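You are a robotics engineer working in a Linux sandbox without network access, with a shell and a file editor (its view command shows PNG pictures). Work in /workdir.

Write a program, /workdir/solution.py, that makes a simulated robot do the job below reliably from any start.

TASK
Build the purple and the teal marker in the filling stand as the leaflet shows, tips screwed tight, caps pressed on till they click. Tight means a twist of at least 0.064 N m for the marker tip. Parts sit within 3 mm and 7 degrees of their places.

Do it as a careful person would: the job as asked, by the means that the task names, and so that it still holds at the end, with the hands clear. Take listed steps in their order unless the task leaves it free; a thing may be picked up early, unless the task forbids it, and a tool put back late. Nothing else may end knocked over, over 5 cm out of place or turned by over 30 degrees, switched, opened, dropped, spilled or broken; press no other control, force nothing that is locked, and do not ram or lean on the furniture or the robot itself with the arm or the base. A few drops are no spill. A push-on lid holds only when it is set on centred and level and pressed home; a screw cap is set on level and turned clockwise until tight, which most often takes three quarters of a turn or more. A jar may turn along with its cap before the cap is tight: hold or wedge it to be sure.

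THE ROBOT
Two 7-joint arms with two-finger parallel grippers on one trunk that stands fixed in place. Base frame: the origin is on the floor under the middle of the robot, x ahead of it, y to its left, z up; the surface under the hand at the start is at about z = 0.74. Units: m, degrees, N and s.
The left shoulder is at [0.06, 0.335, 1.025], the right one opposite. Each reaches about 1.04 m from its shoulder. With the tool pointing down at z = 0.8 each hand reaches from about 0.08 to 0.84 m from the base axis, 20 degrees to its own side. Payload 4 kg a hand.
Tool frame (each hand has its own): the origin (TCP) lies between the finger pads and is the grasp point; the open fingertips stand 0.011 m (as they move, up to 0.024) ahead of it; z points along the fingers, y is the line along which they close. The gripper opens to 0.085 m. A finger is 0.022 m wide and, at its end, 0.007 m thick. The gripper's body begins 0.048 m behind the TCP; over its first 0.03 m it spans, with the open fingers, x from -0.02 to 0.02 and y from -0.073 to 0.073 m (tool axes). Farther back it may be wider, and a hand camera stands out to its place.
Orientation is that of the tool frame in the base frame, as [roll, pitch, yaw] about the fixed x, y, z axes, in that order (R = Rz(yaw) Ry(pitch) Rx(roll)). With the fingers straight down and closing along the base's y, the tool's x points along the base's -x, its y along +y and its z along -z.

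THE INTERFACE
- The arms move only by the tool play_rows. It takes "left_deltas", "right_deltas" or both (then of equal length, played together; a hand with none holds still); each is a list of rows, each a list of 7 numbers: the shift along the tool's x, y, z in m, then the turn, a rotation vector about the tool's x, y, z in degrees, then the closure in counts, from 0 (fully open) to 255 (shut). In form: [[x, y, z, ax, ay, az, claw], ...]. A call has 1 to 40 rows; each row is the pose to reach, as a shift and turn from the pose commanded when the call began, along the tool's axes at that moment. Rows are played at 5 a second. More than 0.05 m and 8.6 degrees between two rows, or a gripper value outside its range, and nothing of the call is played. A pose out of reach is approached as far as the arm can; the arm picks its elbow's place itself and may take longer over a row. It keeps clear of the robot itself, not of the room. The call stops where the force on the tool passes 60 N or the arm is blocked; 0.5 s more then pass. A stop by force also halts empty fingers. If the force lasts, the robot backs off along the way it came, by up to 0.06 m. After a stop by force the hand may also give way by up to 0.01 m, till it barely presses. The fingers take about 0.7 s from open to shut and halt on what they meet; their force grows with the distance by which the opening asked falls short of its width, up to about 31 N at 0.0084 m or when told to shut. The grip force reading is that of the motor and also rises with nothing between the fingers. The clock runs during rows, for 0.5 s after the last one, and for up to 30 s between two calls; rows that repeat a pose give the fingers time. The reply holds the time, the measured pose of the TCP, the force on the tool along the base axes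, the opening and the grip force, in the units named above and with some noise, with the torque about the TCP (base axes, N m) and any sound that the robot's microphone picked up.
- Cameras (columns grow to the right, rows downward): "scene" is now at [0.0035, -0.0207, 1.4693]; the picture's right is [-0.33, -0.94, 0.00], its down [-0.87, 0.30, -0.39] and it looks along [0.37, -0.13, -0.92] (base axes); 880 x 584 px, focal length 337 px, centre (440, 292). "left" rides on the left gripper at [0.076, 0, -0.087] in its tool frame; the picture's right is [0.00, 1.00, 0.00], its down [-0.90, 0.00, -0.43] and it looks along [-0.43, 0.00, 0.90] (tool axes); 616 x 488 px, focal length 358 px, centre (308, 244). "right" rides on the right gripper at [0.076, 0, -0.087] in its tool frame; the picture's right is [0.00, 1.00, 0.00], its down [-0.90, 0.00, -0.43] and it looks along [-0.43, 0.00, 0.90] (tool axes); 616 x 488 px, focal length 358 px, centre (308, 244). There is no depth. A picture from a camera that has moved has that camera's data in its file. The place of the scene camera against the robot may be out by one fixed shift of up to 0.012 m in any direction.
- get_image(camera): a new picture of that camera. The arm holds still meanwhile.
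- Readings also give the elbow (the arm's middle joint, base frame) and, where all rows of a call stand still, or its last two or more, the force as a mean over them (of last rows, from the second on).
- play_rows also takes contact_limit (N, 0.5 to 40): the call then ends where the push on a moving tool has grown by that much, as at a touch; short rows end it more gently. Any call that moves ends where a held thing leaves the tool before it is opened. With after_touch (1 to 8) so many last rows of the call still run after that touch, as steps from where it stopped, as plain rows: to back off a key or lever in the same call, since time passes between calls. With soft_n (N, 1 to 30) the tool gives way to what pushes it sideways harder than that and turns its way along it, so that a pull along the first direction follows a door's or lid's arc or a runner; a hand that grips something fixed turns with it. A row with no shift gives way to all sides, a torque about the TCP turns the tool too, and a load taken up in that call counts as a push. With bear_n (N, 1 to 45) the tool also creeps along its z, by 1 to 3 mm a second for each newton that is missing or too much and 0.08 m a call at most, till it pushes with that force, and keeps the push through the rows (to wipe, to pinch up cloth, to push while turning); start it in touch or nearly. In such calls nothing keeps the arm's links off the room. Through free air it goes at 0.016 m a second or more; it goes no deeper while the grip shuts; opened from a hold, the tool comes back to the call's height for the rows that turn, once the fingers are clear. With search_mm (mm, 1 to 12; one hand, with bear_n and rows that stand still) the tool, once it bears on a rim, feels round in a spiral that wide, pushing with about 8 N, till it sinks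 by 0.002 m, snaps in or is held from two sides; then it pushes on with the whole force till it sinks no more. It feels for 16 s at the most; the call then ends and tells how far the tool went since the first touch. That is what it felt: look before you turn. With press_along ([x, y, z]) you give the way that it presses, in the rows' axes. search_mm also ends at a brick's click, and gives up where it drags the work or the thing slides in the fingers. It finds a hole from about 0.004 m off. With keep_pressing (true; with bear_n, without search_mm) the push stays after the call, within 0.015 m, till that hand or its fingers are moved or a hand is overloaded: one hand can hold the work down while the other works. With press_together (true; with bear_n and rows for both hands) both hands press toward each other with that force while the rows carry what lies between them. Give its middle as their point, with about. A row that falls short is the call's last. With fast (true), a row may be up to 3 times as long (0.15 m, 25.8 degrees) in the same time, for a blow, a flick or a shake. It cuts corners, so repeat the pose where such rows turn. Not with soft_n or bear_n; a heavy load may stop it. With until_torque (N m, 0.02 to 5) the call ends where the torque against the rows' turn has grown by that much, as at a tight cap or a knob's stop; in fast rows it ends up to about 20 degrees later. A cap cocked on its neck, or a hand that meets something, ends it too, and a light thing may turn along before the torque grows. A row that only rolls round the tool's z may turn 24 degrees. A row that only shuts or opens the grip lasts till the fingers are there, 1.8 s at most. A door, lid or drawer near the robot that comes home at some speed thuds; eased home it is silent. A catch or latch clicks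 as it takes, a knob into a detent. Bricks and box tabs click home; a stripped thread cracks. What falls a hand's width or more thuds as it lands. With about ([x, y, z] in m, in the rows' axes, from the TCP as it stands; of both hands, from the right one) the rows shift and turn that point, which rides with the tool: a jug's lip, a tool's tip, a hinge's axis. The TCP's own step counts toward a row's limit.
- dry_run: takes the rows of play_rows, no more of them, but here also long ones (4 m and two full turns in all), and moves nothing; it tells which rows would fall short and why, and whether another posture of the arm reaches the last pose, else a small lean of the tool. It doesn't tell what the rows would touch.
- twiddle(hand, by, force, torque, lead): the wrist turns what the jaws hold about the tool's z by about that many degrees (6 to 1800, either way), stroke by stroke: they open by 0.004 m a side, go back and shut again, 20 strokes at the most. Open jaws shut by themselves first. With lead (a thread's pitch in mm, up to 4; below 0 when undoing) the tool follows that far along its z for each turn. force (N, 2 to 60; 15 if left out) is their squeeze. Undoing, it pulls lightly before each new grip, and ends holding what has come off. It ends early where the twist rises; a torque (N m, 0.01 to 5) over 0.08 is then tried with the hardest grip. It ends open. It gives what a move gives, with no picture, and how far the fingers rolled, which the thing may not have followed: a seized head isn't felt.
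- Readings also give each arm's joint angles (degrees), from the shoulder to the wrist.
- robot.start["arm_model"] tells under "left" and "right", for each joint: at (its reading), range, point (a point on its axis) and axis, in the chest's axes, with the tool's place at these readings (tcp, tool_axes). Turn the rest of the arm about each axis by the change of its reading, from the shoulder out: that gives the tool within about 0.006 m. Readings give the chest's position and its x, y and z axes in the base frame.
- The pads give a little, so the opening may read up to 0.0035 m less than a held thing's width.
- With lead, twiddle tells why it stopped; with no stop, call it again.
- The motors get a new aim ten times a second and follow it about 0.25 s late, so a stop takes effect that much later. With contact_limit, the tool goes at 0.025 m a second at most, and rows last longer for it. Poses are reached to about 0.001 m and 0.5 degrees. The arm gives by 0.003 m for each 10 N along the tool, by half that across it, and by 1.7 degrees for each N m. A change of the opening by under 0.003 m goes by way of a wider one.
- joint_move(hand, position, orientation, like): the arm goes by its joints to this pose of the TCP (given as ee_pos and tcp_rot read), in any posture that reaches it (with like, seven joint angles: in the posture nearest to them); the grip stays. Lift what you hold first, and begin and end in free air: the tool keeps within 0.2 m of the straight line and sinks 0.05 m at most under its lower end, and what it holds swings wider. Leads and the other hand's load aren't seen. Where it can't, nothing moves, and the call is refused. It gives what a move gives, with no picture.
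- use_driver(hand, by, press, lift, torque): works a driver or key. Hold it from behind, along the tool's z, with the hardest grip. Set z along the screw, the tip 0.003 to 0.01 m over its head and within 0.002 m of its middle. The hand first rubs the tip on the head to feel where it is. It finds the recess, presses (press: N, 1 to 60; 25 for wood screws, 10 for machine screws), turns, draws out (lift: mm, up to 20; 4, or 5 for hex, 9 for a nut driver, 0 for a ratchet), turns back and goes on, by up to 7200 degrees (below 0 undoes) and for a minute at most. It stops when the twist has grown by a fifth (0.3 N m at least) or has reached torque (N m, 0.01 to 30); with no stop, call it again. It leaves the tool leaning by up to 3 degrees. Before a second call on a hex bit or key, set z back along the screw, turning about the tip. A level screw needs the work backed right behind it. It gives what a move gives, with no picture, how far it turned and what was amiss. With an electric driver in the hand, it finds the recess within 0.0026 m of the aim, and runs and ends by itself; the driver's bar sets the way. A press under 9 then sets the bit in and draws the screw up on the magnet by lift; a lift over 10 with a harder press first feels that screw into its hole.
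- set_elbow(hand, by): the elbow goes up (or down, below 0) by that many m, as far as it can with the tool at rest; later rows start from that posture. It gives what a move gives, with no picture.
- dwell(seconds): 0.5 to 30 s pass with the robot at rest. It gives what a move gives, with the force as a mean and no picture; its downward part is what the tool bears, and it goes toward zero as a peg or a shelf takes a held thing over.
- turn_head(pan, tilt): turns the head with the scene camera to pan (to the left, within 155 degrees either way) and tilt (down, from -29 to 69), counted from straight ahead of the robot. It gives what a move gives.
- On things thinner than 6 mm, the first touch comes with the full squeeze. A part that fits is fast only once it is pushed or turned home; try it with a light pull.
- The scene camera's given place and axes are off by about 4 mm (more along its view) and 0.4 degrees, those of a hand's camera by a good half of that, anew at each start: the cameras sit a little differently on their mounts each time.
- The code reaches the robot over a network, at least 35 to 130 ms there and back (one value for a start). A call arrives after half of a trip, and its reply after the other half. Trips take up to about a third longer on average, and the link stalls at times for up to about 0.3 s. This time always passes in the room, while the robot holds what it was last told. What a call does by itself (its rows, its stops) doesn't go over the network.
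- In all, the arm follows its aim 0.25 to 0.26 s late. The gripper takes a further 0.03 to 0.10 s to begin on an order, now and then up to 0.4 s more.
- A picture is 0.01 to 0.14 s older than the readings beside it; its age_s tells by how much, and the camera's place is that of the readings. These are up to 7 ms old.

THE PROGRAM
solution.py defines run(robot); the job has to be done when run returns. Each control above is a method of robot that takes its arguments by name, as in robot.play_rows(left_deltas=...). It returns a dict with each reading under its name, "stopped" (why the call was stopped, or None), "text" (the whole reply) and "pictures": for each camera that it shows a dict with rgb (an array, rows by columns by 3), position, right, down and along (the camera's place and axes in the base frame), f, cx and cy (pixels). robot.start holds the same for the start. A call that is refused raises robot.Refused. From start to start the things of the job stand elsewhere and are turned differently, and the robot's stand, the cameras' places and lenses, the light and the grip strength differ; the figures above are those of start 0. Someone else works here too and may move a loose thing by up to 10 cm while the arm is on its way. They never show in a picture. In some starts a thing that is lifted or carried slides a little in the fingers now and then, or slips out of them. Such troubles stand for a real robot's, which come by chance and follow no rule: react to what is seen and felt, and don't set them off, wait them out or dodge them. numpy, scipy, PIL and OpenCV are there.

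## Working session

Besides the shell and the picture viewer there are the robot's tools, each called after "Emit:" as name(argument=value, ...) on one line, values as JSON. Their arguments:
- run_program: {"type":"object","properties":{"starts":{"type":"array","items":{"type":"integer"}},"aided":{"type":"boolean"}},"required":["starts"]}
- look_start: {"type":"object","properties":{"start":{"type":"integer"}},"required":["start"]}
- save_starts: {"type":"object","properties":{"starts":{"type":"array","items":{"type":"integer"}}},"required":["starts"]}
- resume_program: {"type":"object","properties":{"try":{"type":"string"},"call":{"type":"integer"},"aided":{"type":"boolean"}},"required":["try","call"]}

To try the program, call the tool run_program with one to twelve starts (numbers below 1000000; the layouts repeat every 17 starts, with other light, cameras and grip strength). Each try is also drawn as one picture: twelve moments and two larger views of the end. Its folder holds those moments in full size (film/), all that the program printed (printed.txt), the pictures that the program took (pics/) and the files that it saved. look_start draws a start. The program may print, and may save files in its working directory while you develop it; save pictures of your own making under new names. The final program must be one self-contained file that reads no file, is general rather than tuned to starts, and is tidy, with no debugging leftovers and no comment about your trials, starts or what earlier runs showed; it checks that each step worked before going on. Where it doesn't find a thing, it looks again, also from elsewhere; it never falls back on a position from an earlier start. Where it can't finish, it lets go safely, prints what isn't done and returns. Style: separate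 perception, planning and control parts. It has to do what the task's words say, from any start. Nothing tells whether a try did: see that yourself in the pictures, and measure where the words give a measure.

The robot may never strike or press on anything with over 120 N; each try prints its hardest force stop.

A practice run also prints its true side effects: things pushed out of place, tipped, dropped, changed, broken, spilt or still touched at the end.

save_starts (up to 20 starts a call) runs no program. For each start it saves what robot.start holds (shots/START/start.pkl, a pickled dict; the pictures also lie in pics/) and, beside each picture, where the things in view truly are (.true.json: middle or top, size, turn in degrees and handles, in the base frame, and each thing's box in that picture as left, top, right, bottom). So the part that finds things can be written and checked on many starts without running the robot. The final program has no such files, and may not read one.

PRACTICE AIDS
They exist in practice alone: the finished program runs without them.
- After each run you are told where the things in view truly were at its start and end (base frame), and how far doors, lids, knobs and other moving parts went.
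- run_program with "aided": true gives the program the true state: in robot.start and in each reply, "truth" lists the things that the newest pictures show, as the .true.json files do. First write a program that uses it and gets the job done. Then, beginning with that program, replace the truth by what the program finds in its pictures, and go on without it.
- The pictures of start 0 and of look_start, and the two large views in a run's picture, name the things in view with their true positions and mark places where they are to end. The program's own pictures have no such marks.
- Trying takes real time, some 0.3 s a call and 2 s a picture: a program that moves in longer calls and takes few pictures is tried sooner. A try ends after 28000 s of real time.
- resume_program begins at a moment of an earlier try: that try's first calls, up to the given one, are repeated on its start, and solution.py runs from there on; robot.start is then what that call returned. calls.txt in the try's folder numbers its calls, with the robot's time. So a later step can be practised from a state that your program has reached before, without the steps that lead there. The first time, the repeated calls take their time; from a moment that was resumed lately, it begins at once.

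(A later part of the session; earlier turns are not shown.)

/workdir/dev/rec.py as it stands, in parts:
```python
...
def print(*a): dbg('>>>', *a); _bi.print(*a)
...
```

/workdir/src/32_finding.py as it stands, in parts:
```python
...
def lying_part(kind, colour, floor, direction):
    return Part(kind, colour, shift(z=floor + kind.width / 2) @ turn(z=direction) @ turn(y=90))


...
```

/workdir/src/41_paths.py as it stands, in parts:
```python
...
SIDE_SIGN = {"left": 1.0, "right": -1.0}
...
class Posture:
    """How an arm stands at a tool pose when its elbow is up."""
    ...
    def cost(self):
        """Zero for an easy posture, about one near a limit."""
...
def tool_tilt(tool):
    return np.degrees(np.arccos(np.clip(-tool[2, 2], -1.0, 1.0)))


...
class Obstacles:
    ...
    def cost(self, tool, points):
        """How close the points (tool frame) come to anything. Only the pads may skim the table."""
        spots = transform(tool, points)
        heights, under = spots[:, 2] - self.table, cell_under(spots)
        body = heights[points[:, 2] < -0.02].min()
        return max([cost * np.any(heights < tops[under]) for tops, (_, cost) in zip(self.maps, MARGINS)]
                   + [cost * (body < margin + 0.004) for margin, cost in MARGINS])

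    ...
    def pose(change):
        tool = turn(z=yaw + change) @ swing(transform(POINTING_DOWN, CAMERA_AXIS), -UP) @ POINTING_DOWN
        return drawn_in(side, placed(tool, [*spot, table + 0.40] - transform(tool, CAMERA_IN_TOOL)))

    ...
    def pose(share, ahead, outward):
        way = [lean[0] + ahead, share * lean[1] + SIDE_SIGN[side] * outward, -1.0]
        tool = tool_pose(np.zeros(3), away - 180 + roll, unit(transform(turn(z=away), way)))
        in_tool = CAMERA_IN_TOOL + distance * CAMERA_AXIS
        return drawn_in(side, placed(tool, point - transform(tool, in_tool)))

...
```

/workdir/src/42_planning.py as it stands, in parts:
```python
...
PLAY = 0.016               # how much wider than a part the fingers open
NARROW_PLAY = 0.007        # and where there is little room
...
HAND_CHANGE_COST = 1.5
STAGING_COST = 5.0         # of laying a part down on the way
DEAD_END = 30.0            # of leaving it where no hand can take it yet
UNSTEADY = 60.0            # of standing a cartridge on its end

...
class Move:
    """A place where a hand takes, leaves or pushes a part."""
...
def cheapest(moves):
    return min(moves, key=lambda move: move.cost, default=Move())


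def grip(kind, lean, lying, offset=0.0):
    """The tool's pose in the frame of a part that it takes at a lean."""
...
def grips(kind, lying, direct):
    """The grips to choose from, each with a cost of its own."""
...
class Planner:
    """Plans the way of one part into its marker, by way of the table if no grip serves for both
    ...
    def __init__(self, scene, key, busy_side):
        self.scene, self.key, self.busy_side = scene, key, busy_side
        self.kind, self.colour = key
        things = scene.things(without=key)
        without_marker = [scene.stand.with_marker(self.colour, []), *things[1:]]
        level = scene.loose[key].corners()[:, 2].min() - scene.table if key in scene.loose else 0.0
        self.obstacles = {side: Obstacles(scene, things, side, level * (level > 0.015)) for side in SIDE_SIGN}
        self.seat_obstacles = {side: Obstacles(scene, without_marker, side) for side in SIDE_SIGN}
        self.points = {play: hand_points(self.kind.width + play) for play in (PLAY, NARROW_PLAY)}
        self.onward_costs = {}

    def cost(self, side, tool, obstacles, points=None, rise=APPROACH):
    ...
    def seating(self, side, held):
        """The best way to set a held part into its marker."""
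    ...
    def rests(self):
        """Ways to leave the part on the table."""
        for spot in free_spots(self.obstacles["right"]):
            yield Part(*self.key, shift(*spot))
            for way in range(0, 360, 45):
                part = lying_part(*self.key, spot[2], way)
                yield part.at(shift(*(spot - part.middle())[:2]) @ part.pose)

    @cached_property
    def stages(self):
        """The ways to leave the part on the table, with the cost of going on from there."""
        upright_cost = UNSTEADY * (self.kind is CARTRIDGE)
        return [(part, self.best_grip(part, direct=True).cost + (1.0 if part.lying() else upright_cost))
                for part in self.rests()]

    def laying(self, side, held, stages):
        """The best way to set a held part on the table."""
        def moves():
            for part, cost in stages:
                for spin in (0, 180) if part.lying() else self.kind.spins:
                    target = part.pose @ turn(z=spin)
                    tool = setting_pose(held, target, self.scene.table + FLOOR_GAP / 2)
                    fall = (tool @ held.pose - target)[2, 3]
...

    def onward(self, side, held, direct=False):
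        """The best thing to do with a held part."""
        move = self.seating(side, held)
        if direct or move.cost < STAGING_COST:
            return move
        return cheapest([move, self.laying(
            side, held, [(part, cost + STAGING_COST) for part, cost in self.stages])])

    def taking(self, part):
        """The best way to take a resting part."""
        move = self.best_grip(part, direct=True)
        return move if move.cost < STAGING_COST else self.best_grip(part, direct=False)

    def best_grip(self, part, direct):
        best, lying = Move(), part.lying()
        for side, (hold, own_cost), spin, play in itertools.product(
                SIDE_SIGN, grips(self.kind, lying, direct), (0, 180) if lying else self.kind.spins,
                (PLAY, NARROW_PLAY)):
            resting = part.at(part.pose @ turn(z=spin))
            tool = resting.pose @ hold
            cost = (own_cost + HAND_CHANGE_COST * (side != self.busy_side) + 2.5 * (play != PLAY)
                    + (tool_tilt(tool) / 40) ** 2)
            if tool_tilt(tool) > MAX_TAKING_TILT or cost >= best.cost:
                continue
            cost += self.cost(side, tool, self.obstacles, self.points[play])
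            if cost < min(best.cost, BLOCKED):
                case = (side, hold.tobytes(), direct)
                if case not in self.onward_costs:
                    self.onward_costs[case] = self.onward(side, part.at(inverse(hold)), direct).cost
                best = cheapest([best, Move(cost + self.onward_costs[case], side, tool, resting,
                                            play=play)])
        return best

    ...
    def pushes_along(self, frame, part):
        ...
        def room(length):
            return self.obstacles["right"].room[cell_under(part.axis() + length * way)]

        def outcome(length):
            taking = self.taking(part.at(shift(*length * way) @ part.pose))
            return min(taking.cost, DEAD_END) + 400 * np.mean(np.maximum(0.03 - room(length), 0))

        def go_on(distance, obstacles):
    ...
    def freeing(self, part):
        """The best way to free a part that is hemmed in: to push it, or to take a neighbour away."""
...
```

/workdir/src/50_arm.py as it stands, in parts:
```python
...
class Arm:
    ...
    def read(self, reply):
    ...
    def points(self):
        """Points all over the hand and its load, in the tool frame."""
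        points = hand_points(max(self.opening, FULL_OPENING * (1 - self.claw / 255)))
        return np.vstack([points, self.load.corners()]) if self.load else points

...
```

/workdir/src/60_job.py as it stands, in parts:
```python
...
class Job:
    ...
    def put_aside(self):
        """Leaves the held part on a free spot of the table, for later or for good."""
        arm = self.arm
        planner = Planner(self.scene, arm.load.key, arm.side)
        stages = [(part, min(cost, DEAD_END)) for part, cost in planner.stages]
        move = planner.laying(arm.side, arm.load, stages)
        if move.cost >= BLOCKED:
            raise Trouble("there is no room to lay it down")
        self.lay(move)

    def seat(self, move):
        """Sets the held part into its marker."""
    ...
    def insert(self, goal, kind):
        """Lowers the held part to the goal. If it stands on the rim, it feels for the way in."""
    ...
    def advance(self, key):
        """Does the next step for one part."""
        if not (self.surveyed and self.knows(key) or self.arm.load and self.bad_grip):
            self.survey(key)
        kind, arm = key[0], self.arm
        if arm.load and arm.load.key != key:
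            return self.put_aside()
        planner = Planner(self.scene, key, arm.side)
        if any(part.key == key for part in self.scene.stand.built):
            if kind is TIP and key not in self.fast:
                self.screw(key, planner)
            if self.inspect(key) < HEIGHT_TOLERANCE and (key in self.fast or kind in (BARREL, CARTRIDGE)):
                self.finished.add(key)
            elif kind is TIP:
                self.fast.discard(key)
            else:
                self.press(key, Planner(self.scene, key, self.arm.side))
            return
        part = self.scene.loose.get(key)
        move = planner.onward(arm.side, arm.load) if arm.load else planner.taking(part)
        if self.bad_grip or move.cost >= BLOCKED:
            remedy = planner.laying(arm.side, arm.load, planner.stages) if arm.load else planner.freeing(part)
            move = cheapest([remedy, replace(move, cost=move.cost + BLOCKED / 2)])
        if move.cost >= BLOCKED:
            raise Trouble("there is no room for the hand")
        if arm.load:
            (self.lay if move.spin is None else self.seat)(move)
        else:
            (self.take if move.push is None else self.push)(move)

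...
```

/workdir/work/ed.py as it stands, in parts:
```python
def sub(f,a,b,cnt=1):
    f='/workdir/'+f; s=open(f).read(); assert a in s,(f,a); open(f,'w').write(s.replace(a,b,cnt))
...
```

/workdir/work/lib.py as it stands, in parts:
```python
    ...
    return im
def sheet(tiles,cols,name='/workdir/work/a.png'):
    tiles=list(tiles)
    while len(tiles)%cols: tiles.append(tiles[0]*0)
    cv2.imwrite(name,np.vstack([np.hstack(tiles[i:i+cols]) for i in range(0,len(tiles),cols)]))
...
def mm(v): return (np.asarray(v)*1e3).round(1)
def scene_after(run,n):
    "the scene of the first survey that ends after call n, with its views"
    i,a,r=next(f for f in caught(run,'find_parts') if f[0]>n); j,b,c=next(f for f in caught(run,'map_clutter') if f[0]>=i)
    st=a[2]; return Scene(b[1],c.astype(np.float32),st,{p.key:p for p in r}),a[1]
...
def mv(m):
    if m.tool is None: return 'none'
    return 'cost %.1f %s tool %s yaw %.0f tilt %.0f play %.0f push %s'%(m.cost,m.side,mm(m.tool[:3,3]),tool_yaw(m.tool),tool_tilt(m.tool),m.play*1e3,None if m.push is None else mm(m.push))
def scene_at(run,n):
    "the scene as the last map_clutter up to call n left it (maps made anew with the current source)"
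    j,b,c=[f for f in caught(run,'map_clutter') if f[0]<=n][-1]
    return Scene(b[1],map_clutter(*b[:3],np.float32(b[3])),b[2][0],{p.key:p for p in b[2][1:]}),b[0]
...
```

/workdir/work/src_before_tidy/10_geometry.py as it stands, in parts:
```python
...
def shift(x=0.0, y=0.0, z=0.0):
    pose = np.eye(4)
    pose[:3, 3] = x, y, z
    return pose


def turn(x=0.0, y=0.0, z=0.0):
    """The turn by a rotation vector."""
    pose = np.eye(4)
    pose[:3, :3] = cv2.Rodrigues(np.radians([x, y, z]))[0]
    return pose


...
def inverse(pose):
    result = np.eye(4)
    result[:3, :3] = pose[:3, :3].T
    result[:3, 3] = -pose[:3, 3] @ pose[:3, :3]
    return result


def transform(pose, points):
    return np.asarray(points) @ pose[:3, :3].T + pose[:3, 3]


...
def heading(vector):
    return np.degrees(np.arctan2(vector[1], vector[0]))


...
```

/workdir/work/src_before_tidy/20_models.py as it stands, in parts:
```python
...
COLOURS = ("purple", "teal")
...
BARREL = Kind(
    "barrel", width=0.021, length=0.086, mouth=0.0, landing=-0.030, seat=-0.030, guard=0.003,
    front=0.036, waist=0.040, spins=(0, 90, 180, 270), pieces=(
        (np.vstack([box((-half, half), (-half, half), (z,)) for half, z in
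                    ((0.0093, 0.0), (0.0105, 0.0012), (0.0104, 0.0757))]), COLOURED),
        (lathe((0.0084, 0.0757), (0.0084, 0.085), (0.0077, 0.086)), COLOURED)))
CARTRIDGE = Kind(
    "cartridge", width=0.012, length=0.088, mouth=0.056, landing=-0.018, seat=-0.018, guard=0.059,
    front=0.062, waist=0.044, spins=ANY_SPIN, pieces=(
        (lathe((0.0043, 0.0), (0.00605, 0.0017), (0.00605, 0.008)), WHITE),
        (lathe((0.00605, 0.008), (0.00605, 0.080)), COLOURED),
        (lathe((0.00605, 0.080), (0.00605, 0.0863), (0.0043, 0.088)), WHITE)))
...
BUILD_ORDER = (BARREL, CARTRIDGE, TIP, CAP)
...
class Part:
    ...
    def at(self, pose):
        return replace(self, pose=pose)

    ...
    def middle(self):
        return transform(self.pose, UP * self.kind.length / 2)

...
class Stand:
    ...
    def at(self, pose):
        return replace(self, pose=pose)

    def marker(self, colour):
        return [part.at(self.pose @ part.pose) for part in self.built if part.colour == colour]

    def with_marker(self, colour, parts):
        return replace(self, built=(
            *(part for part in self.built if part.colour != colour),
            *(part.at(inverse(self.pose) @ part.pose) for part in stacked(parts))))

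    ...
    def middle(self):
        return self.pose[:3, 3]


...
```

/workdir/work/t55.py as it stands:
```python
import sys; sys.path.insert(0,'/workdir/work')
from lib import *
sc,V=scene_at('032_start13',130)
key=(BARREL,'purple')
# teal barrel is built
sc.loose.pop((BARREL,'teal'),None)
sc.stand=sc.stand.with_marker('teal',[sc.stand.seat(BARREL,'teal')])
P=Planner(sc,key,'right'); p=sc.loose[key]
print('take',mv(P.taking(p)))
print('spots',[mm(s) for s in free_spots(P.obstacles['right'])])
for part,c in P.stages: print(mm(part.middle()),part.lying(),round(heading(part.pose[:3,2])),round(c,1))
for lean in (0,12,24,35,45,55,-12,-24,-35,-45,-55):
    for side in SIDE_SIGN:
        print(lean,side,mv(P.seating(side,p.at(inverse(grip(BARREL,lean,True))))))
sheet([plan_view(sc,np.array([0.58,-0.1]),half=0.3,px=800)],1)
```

```bash
cd /workdir && cat >> work/t55.py <<'EOF'
print()
for way in (0,45,90,135,180):
  part=lying_part(BARREL,'purple',sc.table,way); part=part.at(shift(*(np.array([0.451,-0.12,0])-part.middle())[:2])@part.pose)
  for lean in (45,-45):
    hold=grip(BARREL,lean,True)
    for spin in (0,180):
        tool=part.pose@turn(z=spin)@hold
        if tool_tilt(tool)<50:
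            pts=transform(tool,P.points[PLAY]); 
            print(way,lean,spin,'tilt %.1f'%tool_tilt(tool),[round(P.cost(s,tool,P.obstacles),1) for s in SIDE_SIGN],[round(Posture.at(s,tool).cost(),1) for s in SIDE_SIGN],'body',mm(pts[P.points[PLAY][:,2]<-0.02,2].min()-sc.table))
EOF
python work/t55.py | tail -12; sed -n 1,241p src/20_models.py
```

```text
-55 right cost 100.0 right tool [ 677.1 -308.6  806.6] yaw 139 tilt 55 play 16 push None

0 45 180 tilt 45.0 [100.0, np.float64(100.9)] [100.0, np.float64(0.4)] body 5.0
0 -45 0 tilt 45.0 [100.0, 100.0] [100.0, 100.0] body 29.0
45 45 180 tilt 45.0 [np.float64(100.0), 100.0] [np.float64(0.0), np.float64(0.8)] body 5.0
45 -45 0 tilt 45.0 [np.float64(100.6), 100.0] [np.float64(0.6), 100.0] body 29.0
90 45 180 tilt 45.0 [np.float64(100.7), np.float64(100.0)] [np.float64(0.7), np.float64(0.0)] body 5.0
90 -45 0 tilt 45.0 [np.float64(1.7), 100.0] [np.float64(1.7), 100.0] body 29.0
135 45 180 tilt 45.0 [100.0, np.float64(100.0)] [100.0, np.float64(0.0)] body 5.0
135 -45 0 tilt 45.0 [100.0, 100.0] [100.0, 100.0] body 29.0
180 45 180 tilt 45.0 [np.float64(101.2), 100.0] [np.float64(1.2), 100.0] body 5.0
180 -45 0 tilt 45.0 [np.float64(2.1), 100.0] [np.float64(2.1), 100.0] body 29.0


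# ======================================================================================
# Models of the things and of the hand
# ======================================================================================

COLOURS = ("purple", "teal")
COLOURED, WHITE, BLACK, HIDDEN = 1, 2, 3, 4    # the shades of the pieces that things are made of
NOMINAL_TABLE = 0.74


def other_colour(colour):
    return COLOURS[1 - COLOURS.index(colour)]


@dataclass(frozen=True, eq=False)
class Kind:
    """A kind of part. Its frame lies in the middle of its foot, with z along its axis.
    Heights in the marker count from the stand's top."""
    name: str
    width: float
    length: float
    mouth: float       # height of the rim that its foot has to pass
    landing: float     # height of its foot where it comes to rest when set in
    seat: float        # height of its foot in the finished marker
    guard: float       # how low the fingertips may go there
    front: float       # how near to its foot the fingers take it
    waist: float       # where they take it only to lay it elsewhere
    spins: tuple       # turns about its axis that make no difference
    pieces: tuple      # convex pieces: (corners, shade)


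ANY_SPIN = tuple(range(0, 360, 15))
BARREL = Kind(
    "barrel", width=0.021, length=0.086, mouth=0.0, landing=-0.030, seat=-0.030, guard=0.003,
    front=0.036, waist=0.040, spins=(0, 90, 180, 270), pieces=(
        (np.vstack([box((-half, half), (-half, half), (z,)) for half, z in
                    ((0.0093, 0.0), (0.0105, 0.0012), (0.0104, 0.0757))]), COLOURED),
        (lathe((0.0084, 0.0757), (0.0084, 0.085), (0.0077, 0.086)), COLOURED)))
CARTRIDGE = Kind(
    "cartridge", width=0.012, length=0.088, mouth=0.056, landing=-0.018, seat=-0.018, guard=0.059,
    front=0.062, waist=0.044, spins=ANY_SPIN, pieces=(
        (lathe((0.0043, 0.0), (0.00605, 0.0017), (0.00605, 0.008)), WHITE),
        (lathe((0.00605, 0.008), (0.00605, 0.080)), COLOURED),
        (lathe((0.00605, 0.080), (0.00605, 0.0863), (0.0043, 0.088)), WHITE)))
TIP = Kind(
    "tip", width=0.0233, length=0.055, mouth=0.056, landing=0.052, seat=0.0463, guard=0.049,
    front=0.005, waist=0.014, spins=ANY_SPIN, pieces=(
        (lathe((0.01165, 0.0), (0.01165, 0.027), (0.0102, 0.0284)), COLOURED),
        (lathe((0.008, 0.0284), (0.008, 0.038), (0.0045, 0.046)), BLACK),
        (lathe((0.0025, 0.046), (0.0025, 0.054), sides=12), COLOURED)))
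CAP = Kind(
    "cap", width=0.0226, length=0.033, mouth=0.082, landing=0.0745, seat=0.0745, guard=0.076,
    front=0.007, waist=0.016, spins=ANY_SPIN, pieces=(
        (lathe((0.0113, 0.0), (0.0113, 0.0318)), COLOURED),
        (lathe((0.0113, 0.0318), (0.0103, 0.033)), COLOURED)))
THREAD_PITCH = 0.002
BUILD_ORDER = (BARREL, CARTRIDGE, TIP, CAP)

# The stand's frame lies in the middle of its top, with x from the purple to the teal socket.
STAND_SIZE = (0.150, 0.075, 0.038)
SOCKET_X = {"purple": -0.040, "teal": 0.040}
PATCHES = {colour: box((x - 0.016, x + 0.016), (-0.034, -0.017), (0.0004,))
           for colour, x in SOCKET_X.items()}
BLOCK_HEIGHT = 0.028
BLOCK_FLOOR = 0.006
LEAFLET_SLOPE = 1.5


@dataclass(frozen=True, eq=False)
class Piece:
    """A convex piece of a thing, in the base frame."""
    corners: np.ndarray
    colour: str                 # of the marker that it belongs to
    shade: int
    buried: float = -np.inf     # the height at which it disappears in a hole


@dataclass(frozen=True, eq=False)
class Part:
    kind: Kind
    colour: str
    pose: np.ndarray
    bare: tuple = (0.0, 1.0)    # the stretch of its axis that no other thing covers
    doubtful: bool = False      # whether it needs a closer look before it is taken

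    def __str__(self):
        return f"{self.colour} {self.kind.name}"

    @property
    def key(self):
        return self.kind, self.colour

    def at(self, pose):
        return replace(self, pose=pose)

    def pieces(self):
        """The pieces that show."""
        pieces = []
        buried = self.pose[2, 3] + self.bare[0] if self.bare[0] else -np.inf
        for corners, shade in self.kind.pieces:
            heights = np.minimum(np.maximum(corners[:, 2], self.bare[0]), self.bare[1])
            if np.ptp(heights) > 0.001:
                pieces.append(Piece(transform(self.pose, np.c_[corners[:, :2], heights]),
                                    self.colour, shade, buried))
        return pieces

    def corners(self):
        return transform(self.pose, np.vstack([corners for corners, _ in self.kind.pieces]))

    def solids(self):
        return [self.corners()]

    def middle(self):
        return transform(self.pose, UP * self.kind.length / 2)

    def axis(self):
        """Points along its axis."""
        return transform(self.pose, lattice((0.0, 0.0), (0.0, 0.0), (0.0, self.kind.length), 0.005))

    def body(self):
        """The middle of its largest coloured piece."""
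        corners = next(piece.corners for piece in self.pieces() if piece.shade == COLOURED)
        return (corners.min(0) + corners.max(0)) / 2

    def lying(self):
        return abs(self.pose[2, 2]) < 0.7


def stacked(parts):
    """The parts of a marker, each cut down to what shows of it."""
    result = []
    for index, part in enumerate(parts):
        sunk = part.kind.mouth - part.kind.seat if part.kind in (BARREL, CARTRIDGE) else 0.0
        covers = [(inverse(part.pose) @ above.pose)[2, 3]
                  for above in parts[index + 1:] if above.kind in (TIP, CAP)]
        result.append(replace(part, bare=(sunk, min(covers, default=1.0))))
    return result


@dataclass(frozen=True, eq=False)
class Stand:
    pose: np.ndarray
    built: tuple = ()           # the parts that stand in it, with poses in its own frame

    def at(self, pose):
        return replace(self, pose=pose)

    def marker(self, colour):
        return [part.at(self.pose @ part.pose) for part in self.built if part.colour == colour]

    def with_marker(self, colour, parts):
        return replace(self, built=(
            *(part for part in self.built if part.colour != colour),
            *(part.at(inverse(self.pose) @ part.pose) for part in stacked(parts))))

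    def seat(self, kind, colour):
        """A part as it sits in the finished marker."""
        barrel = self.marker(colour)[:1] if kind is not BARREL else []
        base = barrel[0].pose if barrel else self.pose @ shift(x=SOCKET_X[colour], z=BARREL.seat)
        return Part(kind, colour, base @ shift(z=kind.seat - BARREL.seat))

    def encloses(self, points):
        """Whether any of the points lies inside its body."""
        local = transform(inverse(self.pose), points) + UP * STAND_SIZE[2] / 2
        return bool(np.any(np.all(np.abs(local) < np.divide(STAND_SIZE, 2) - 0.002, axis=1)))

    def height_of(self, part):
        return part.pose[2, 3] - self.pose[2, 3]

    def parts(self):
        return [part for colour in COLOURS for part in self.marker(colour)]

    def pieces(self):
        return ([Piece(transform(self.pose, PATCHES[colour]), colour, COLOURED) for colour in COLOURS]
                + [piece for part in self.parts() for piece in part.pieces()])

    def solids(self):
        x, y, z = STAND_SIZE
        body = transform(self.pose, box((-x / 2, x / 2), (-y / 2, y / 2), (-z, 0.0)))
        return [body] + [part.corners() for part in self.parts()]

    def middle(self):
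        return self.pose[:3, 3]


@dataclass
class Scene:
    """What is known about the table."""
    table: float
    clutter: np.ndarray         # how high unknown things may stand over the table
    stand: Stand | None
    loose: dict                 # the parts that lie about, by (kind, colour)

    def things(self, without=None):
        stands = [self.stand] if self.stand else []
        return stands + [part for key, part in self.loose.items() if key != without]


FULL_OPENING = 0.0853
PAD_HALF_WIDTH = 0.011
CAMERA_IN_TOOL = np.array([0.076, 0.0, -0.087])
CAMERA_AXIS = np.array([-0.431, 0.0, 0.902])
WRIST_BEHIND_TCP = 0.31


def fingertip_reach(opening):
    """How far the fingertips stand ahead of the TCP."""
    return np.sqrt(0.0575 ** 2 - (opening / 2 - 0.0057) ** 2) - 0.033


def finger_boxes(opening):
    """The pads and their links, as (x, y, z) ranges in the tool frame."""
    tip, inner = fingertip_reach(opening), opening / 2
    one_side = [((-0.011, 0.011), (inner, inner + 0.007), (tip - 0.018, tip)),
                ((-0.011, 0.011), (inner, inner + 0.013), (tip - 0.038, tip - 0.018)),
                ((-0.019, 0.019), (inner, inner + 0.021), (tip - 0.046, tip - 0.037)),
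                ((-0.019, 0.019), (inner, inner + 0.033), (-0.048, tip - 0.045)),
                ((-0.020, 0.020), (0.006, 0.073), (-0.078, -0.048))]
    return one_side + [(xs, (-ys[1], -ys[0]), zs) for xs, ys, zs in one_side]


def fingertips(opening):
    """The front corners of the pads, in the tool frame."""
    return box((-PAD_HALF_WIDTH, PAD_HALF_WIDTH), (-opening / 2, opening / 2),
               (fingertip_reach(opening),))


HAND_BODY = np.vstack([
    lattice((-0.038, 0.038), (-0.066, 0.066), (-0.100, -0.076), 0.012),
    lattice((0.055, 0.097), (-0.020, 0.020), (-0.108, -0.066), 0.010),
    lattice((-0.078, -0.035), (-0.022, 0.022), (-0.125, -0.085), 0.012),
    lattice((0.040, 0.088), (-0.048, 0.048), (-0.178, -0.132), 0.016),
    lathe(*[(0.047, -z) for z in np.arange(0.10, 0.37, 0.02)], sides=16)])


def hand_points(opening):
    """Points all over the hand and the wrist, in the tool frame."""
    fingers = [lattice(*ranges, 0.006 if ranges[0][1] < 0.015 else 0.011)
               for ranges in finger_boxes(opening)]
    return np.vstack(fingers + [HAND_BODY])
```

```bash
cd /workdir && cp -r src work/src_before_depth && cat work/ed.py && python - <<'EOF'
import sys; sys.path.insert(0,'/workdir/work')
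from ed import *
f='/workdir/src/42_planning.py'
s=open(f).read()
def rep(a,b):
    global s
    assert s.count(a)==1,(s.count(a),a)
    s=s.replace(a,b)
rep('''STAGING_COST = 5.0         # of laying a part down on the way
''','''STAGING_COST = 5.0         # of laying a part down on the way
MAX_STAGINGS = 2
''')
rep('''        self.onward_costs = {}
''','''        self.onward_costs, self.known_stages = {}, {}
''')
rep('''    @cached_property
    def stages(self):
        """The ways to leave the part on the table, with the cost of going on from there."""
        upright_cost = UNSTEADY * (self.kind is CARTRIDGE)
        return [(part, self.best_grip(part, direct=True).cost + (1.0 if part.lying() else upright_cost))
                for part in self.rests()]
''','''    def stages(self, stagings=MAX_STAGINGS):
        """The ways to leave the part on the table, with the cost of that and of going on from there."""
        if stagings not in self.known_stages:
            upright_cost = UNSTEADY * (self.kind is CARTRIDGE)
            self.known_stages[stagings] = [
                (part, STAGING_COST + (1.0 if part.lying() else upright_cost)
                 + self.taking(part, stagings - 1).cost) for part in self.rests()]
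        return self.known_stages[stagings]
''')
rep('''    def onward(self, side, held, direct=False):
        """The best thing to do with a held part."""
        move = self.seating(side, held)
        if direct or move.cost < STAGING_COST:
            return move
        return cheapest([move, self.laying(
            side, held, [(part, cost + STAGING_COST) for part, cost in self.stages])])

    def taking(self, part):
        """The best way to take a resting part."""
        move = self.best_grip(part, direct=True)
        return move if move.cost < STAGING_COST else self.best_grip(part, direct=False)

    def best_grip(self, part, direct):
        best, lying = Move(), part.lying()
        for side, (hold, own_cost), spin, play in itertools.product(
                SIDE_SIGN, grips(self.kind, lying, direct), (0, 180) if lying else self.kind.spins,
                (PLAY, NARROW_PLAY)):
''','''    def onward(self, side, held, stagings=MAX_STAGINGS):
        """The best thing to do with a held part, if it may be laid down so many times."""
        move = self.seating(side, held)
        if not stagings or move.cost < STAGING_COST:
            return move
        return cheapest([move, self.laying(side, held, self.stages(stagings))])

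    def taking(self, part, stagings=MAX_STAGINGS):
        """The best way to take a resting part, if it may be laid down so many times."""
        move = self.best_grip(part, 0)
        return move if not stagings or move.cost < STAGING_COST else self.best_grip(part, stagings)

    def best_grip(self, part, stagings):
        best, lying = Move(), part.lying()
        for side, (hold, own_cost), spin, play in itertools.product(
                SIDE_SIGN, grips(self.kind, lying, not stagings), (0, 180) if lying else self.kind.spins,
                (PLAY, NARROW_PLAY)):
''')
rep('''                case = (side, hold.tobytes(), direct)
                if case not in self.onward_costs:
                    self.onward_costs[case] = self.onward(side, part.at(inverse(hold)), direct).cost
''','''                case = (side, hold.tobytes(), stagings)
                if case not in self.onward_costs:
                    self.onward_costs[case] = self.onward(side, part.at(inverse(hold)), stagings).cost
''')
open(f,'w').write(s)
f='/workdir/src/60_job.py'
s=open(f).read()
rep("for part, cost in planner.stages]","for part, cost in planner.stages()]")
rep('''            remedy = planner.laying(arm.side, arm.load, planner.stages) if arm.load else planner.freeing(part)
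''','''            remedy = (planner.laying(arm.side, arm.load, planner.stages()) if arm.load
                      else planner.freeing(part))
''')
open(f,'w').write(s)
EOF
cat > work/t55.py <<'EOF'
import sys,time; sys.path.insert(0,'/workdir/work')
from lib import *
sc,V=scene_at('032_start13',130)
key=(BARREL,'purple')
sc.loose.pop((BARREL,'teal'),None)
sc.stand=sc.stand.with_marker('teal',[sc.stand.seat(BARREL,'teal')])
t=time.time()
P=Planner(sc,key,'right'); p=sc.loose[key]
print('take',mv(P.taking(p)),time.time()-t)
for part,c in P.stages(): print(mm(part.middle()),part.lying(),round(heading(part.pose[:3,2])),round(c,1))
EOF
python work/t55.py
```

```text
def sub(f,a,b,cnt=1):
    f='/workdir/'+f; s=open(f).read(); assert a in s,(f,a); open(f,'w').write(s.replace(a,b,cnt))
def between(f,a,b,new):
    f='/workdir/'+f; s=open(f).read(); i=s.index(a); j=s.index(b,i) if b else len(s); open(f,'w').write(s[:i]+new+s[j:])
take cost 17.4 right tool [673.   -8.7 765.9] yaw 171 tilt 0 play 16 push None 1.3893508911132812
[ 450.9 -120.   782.6] False 0 5.1
[ 450.9 -120.   750.1] True 0 106.9
[ 450.9 -120.   750.1] True 45 15.8
[ 450.9 -120.   750.1] True 90 16.8
[ 450.9 -120.   750.1] True 135 14.0
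[ 450.9 -120.   750.1] True 180 16.6
[ 450.9 -120.   750.1] True -135 inf
[ 450.9 -120.   750.1] True -90 107.8
[ 450.9 -120.   750.1] True -45 14.0
[ 450.9 -200.   782.6] False 0 5.1
[ 450.9 -200.   750.1] True 0 inf
[ 450.9 -200.   750.1] True 45 15.5
[ 450.9 -200.   750.1] True 90 16.4
[ 450.9 -200.   750.1] True 135 107.0
[ 450.9 -200.   750.1] True 180 inf
[ 450.9 -200.   750.1] True -135 inf
[ 450.9 -200.   750.1] True -90 109.4
[ 450.9 -200.   750.1] True -45 106.8
```

```bash
cd /workdir && python - <<'EOF'
import sys; sys.path.insert(0,'/workdir/work')
from ed import *
sub('src/42_planning.py','''            return min(taking.cost, DEAD_END) + 400 * np.mean(np.maximum(0.03 - room(length), 0))
''','''            dead_end = DEAD_END + min((cost for _, cost in self.stages()), default=0.0)
            return min(taking.cost, dead_end) + 400 * np.mean(np.maximum(0.03 - room(length), 0))
''')
sub('src/42_planning.py','DEAD_END = 30.0  ','DEAD_END = 25.0  ')
EOF
cat > work/t56.py <<'EOF'
import sys,time; sys.path.insert(0,'/workdir/work')
from lib import *
for run in sys.argv[1:]:
    sc,V=scene_after(run,0)
    out=[]
    for kind in BUILD_ORDER:
        for c in COLOURS:
            key=(kind,c)
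            if key not in sc.loose: out.append('%s %s MISSING'%(c,kind.name)); continue
            t=time.time(); m=Planner(sc,key,'right').taking(sc.loose[key]); out.append('%s %s %.1f(%.1fs)'%(c[0],kind.name[:4],m.cost,time.time()-t))
        for c in COLOURS:
            sc.loose.pop((kind,c),None); sc.stand=sc.stand.with_marker(c,[*sc.stand.marker(c),sc.stand.seat(kind,c)])
    print(run,mm(sc.stand.middle())[:2],' '.join(out))
EOF
python work/t56.py 031_start0 031_start1 031_start2 025_start3 031_start4 031_start5 031_start6 032_start7 025_start8 025_start9 025_start10 025_start11 025_start12 032_start13 032_start14 032_start15 032_start16; work/build.sh dev/rec.py dev/hooks.py
```

```text
031_start0 [427.9  77.1] p barr 9.6(1.7s) t barr 9.4(1.3s) p cart 0.1(0.1s) t cart 0.1(0.1s) p tip 0.1(0.1s) t tip 0.5(0.1s) p cap 0.0(0.1s) t cap 0.0(0.1s)
031_start1 [455.7 106.3] p barr 4.0(0.0s) t barr 2.3(0.0s) p cart 0.1(0.1s) t cart 0.6(0.1s) p tip 0.0(0.1s) t tip 0.1(0.1s) p cap 0.1(0.1s) t cap 0.5(0.1s)
031_start2 [504.   39.9] p barr 11.7(1.3s) t barr 9.8(1.3s) p cart 0.9(0.1s) t cart 1.1(0.1s) p tip 0.0(0.1s) t tip 0.0(0.1s) p cap 0.0(0.1s) t cap 0.1(0.1s)
025_start3 [516.3  60.4] p barr 8.1(1.0s) t barr 7.7(1.1s) p cart 0.9(0.1s) t cart 0.9(0.1s) p tip 0.1(0.1s) t tip 0.0(0.1s) p cap 0.4(0.1s) t cap 0.0(0.1s)
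031_start4 [510.1  56.8] p barr 9.7(1.1s) t barr 11.9(1.1s) p cart 0.1(0.1s) t cart 0.1(0.1s) p tip 0.0(0.1s) t tip 0.0(0.1s) p cap 0.1(0.1s) t cap 0.1(0.1s)
031_start5 [529.9  50.6] p barr 13.4(1.1s) t barr 8.6(1.0s) p cart 0.1(0.1s) t cart 0.1(0.1s) p tip 0.9(0.1s) t tip 0.1(0.1s) p cap 0.3(0.1s) t cap 0.1(0.1s)
031_start6 [511.   49.6] p barr 10.7(1.4s) t barr 10.5(1.2s) p cart 0.9(0.1s) t cart 1.1(0.1s) p tip 0.1(0.1s) t tip 0.5(0.1s) p cap 0.0(0.1s) t cap 0.0(0.1s)
032_start7 [566.9  68.3] p barr 8.3(1.2s) t barr 9.0(1.1s) p cart 0.1(0.1s) t cart 0.6(0.1s) p tip 0.1(0.1s) t tip 0.0(0.1s) p cap 0.1(0.1s) t cap 0.1(0.1s)
025_start8 [469.4  19. ] p barr 10.3(1.3s) t barr 9.7(1.6s) p cart 0.3(0.1s) t cart 0.9(0.1s) p tip 0.0(0.1s) t tip 0.4(0.1s) p cap 0.0(0.1s) t cap 0.2(0.1s)
025_start9 [439.6  88.9] p barr 12.2(1.5s) t barr 8.3(1.1s) p cart 0.0(0.1s) t cart 0.1(0.1s) p tip 0.0(0.1s) t tip 0.1(0.1s) p cap 0.1(0.1s) t cap 0.0(0.1s)
025_start10 [492.4  49.8] p barr 12.6(1.5s) t barr 8.6(0.9s) p cart 0.6(0.1s) t cart 1.1(0.1s) p tip 0.0(0.1s) t tip 0.1(0.1s) p cap 0.1(0.1s) t cap 0.1(0.1s)
025_start11 [500.5  57.9] p barr 9.8(0.9s) t barr 10.8(1.3s) p cart 0.8(0.1s) t cart 1.0(0.1s) p tip 0.0(0.1s) t tip 0.0(0.1s) p cap 0.0(0.1s) t cap 1.3(0.1s)
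025_start12 [505.8  92.9] p barr 10.1(1.2s) t barr 11.1(1.0s) p cart 0.1(0.1s) t cart 0.1(0.1s) p tip 0.0(0.1s) t tip 0.6(0.1s) p cap 0.4(0.1s) t cap 0.1(0.1s)
032_start13 [ 633.3 -270.7] p barr 17.4(1.4s) t barr 12.0(1.4s) p cart 0.4(0.2s) t cart 0.9(0.2s) p tip 0.0(0.2s) t tip 0.0(0.1s) p cap 0.0(0.2s) t cap 0.0(0.1s)
032_start14 [487.2  47.8] p barr 9.9(1.0s) t barr 7.0(1.0s) p cart 0.8(0.1s) t cart 1.1(0.1s) p tip 0.1(0.1s) t tip 0.1(0.1s) p cap 0.4(0.2s) t cap 0.0(0.1s)
032_start15 [435.5  52. ] p barr 13.2(1.4s) t barr 13.3(1.5s) p cart 0.1(0.1s) t cart 0.1(0.1s) p tip 0.0(0.1s) t tip 0.1(0.1s) p cap 0.0(0.1s) t cap 0.0(0.1s)
032_start16 [526.7  60.1] p barr 8.7(1.1s) t barr 6.8(1.3s) p cart 0.1(0.1s) t cart 0.2(0.1s) p tip 0.1(0.1s) t tip 0.0(0.1s) p cap 2.6(0.2s) t cap 0.1(0.1s)
2429 solution.py
```

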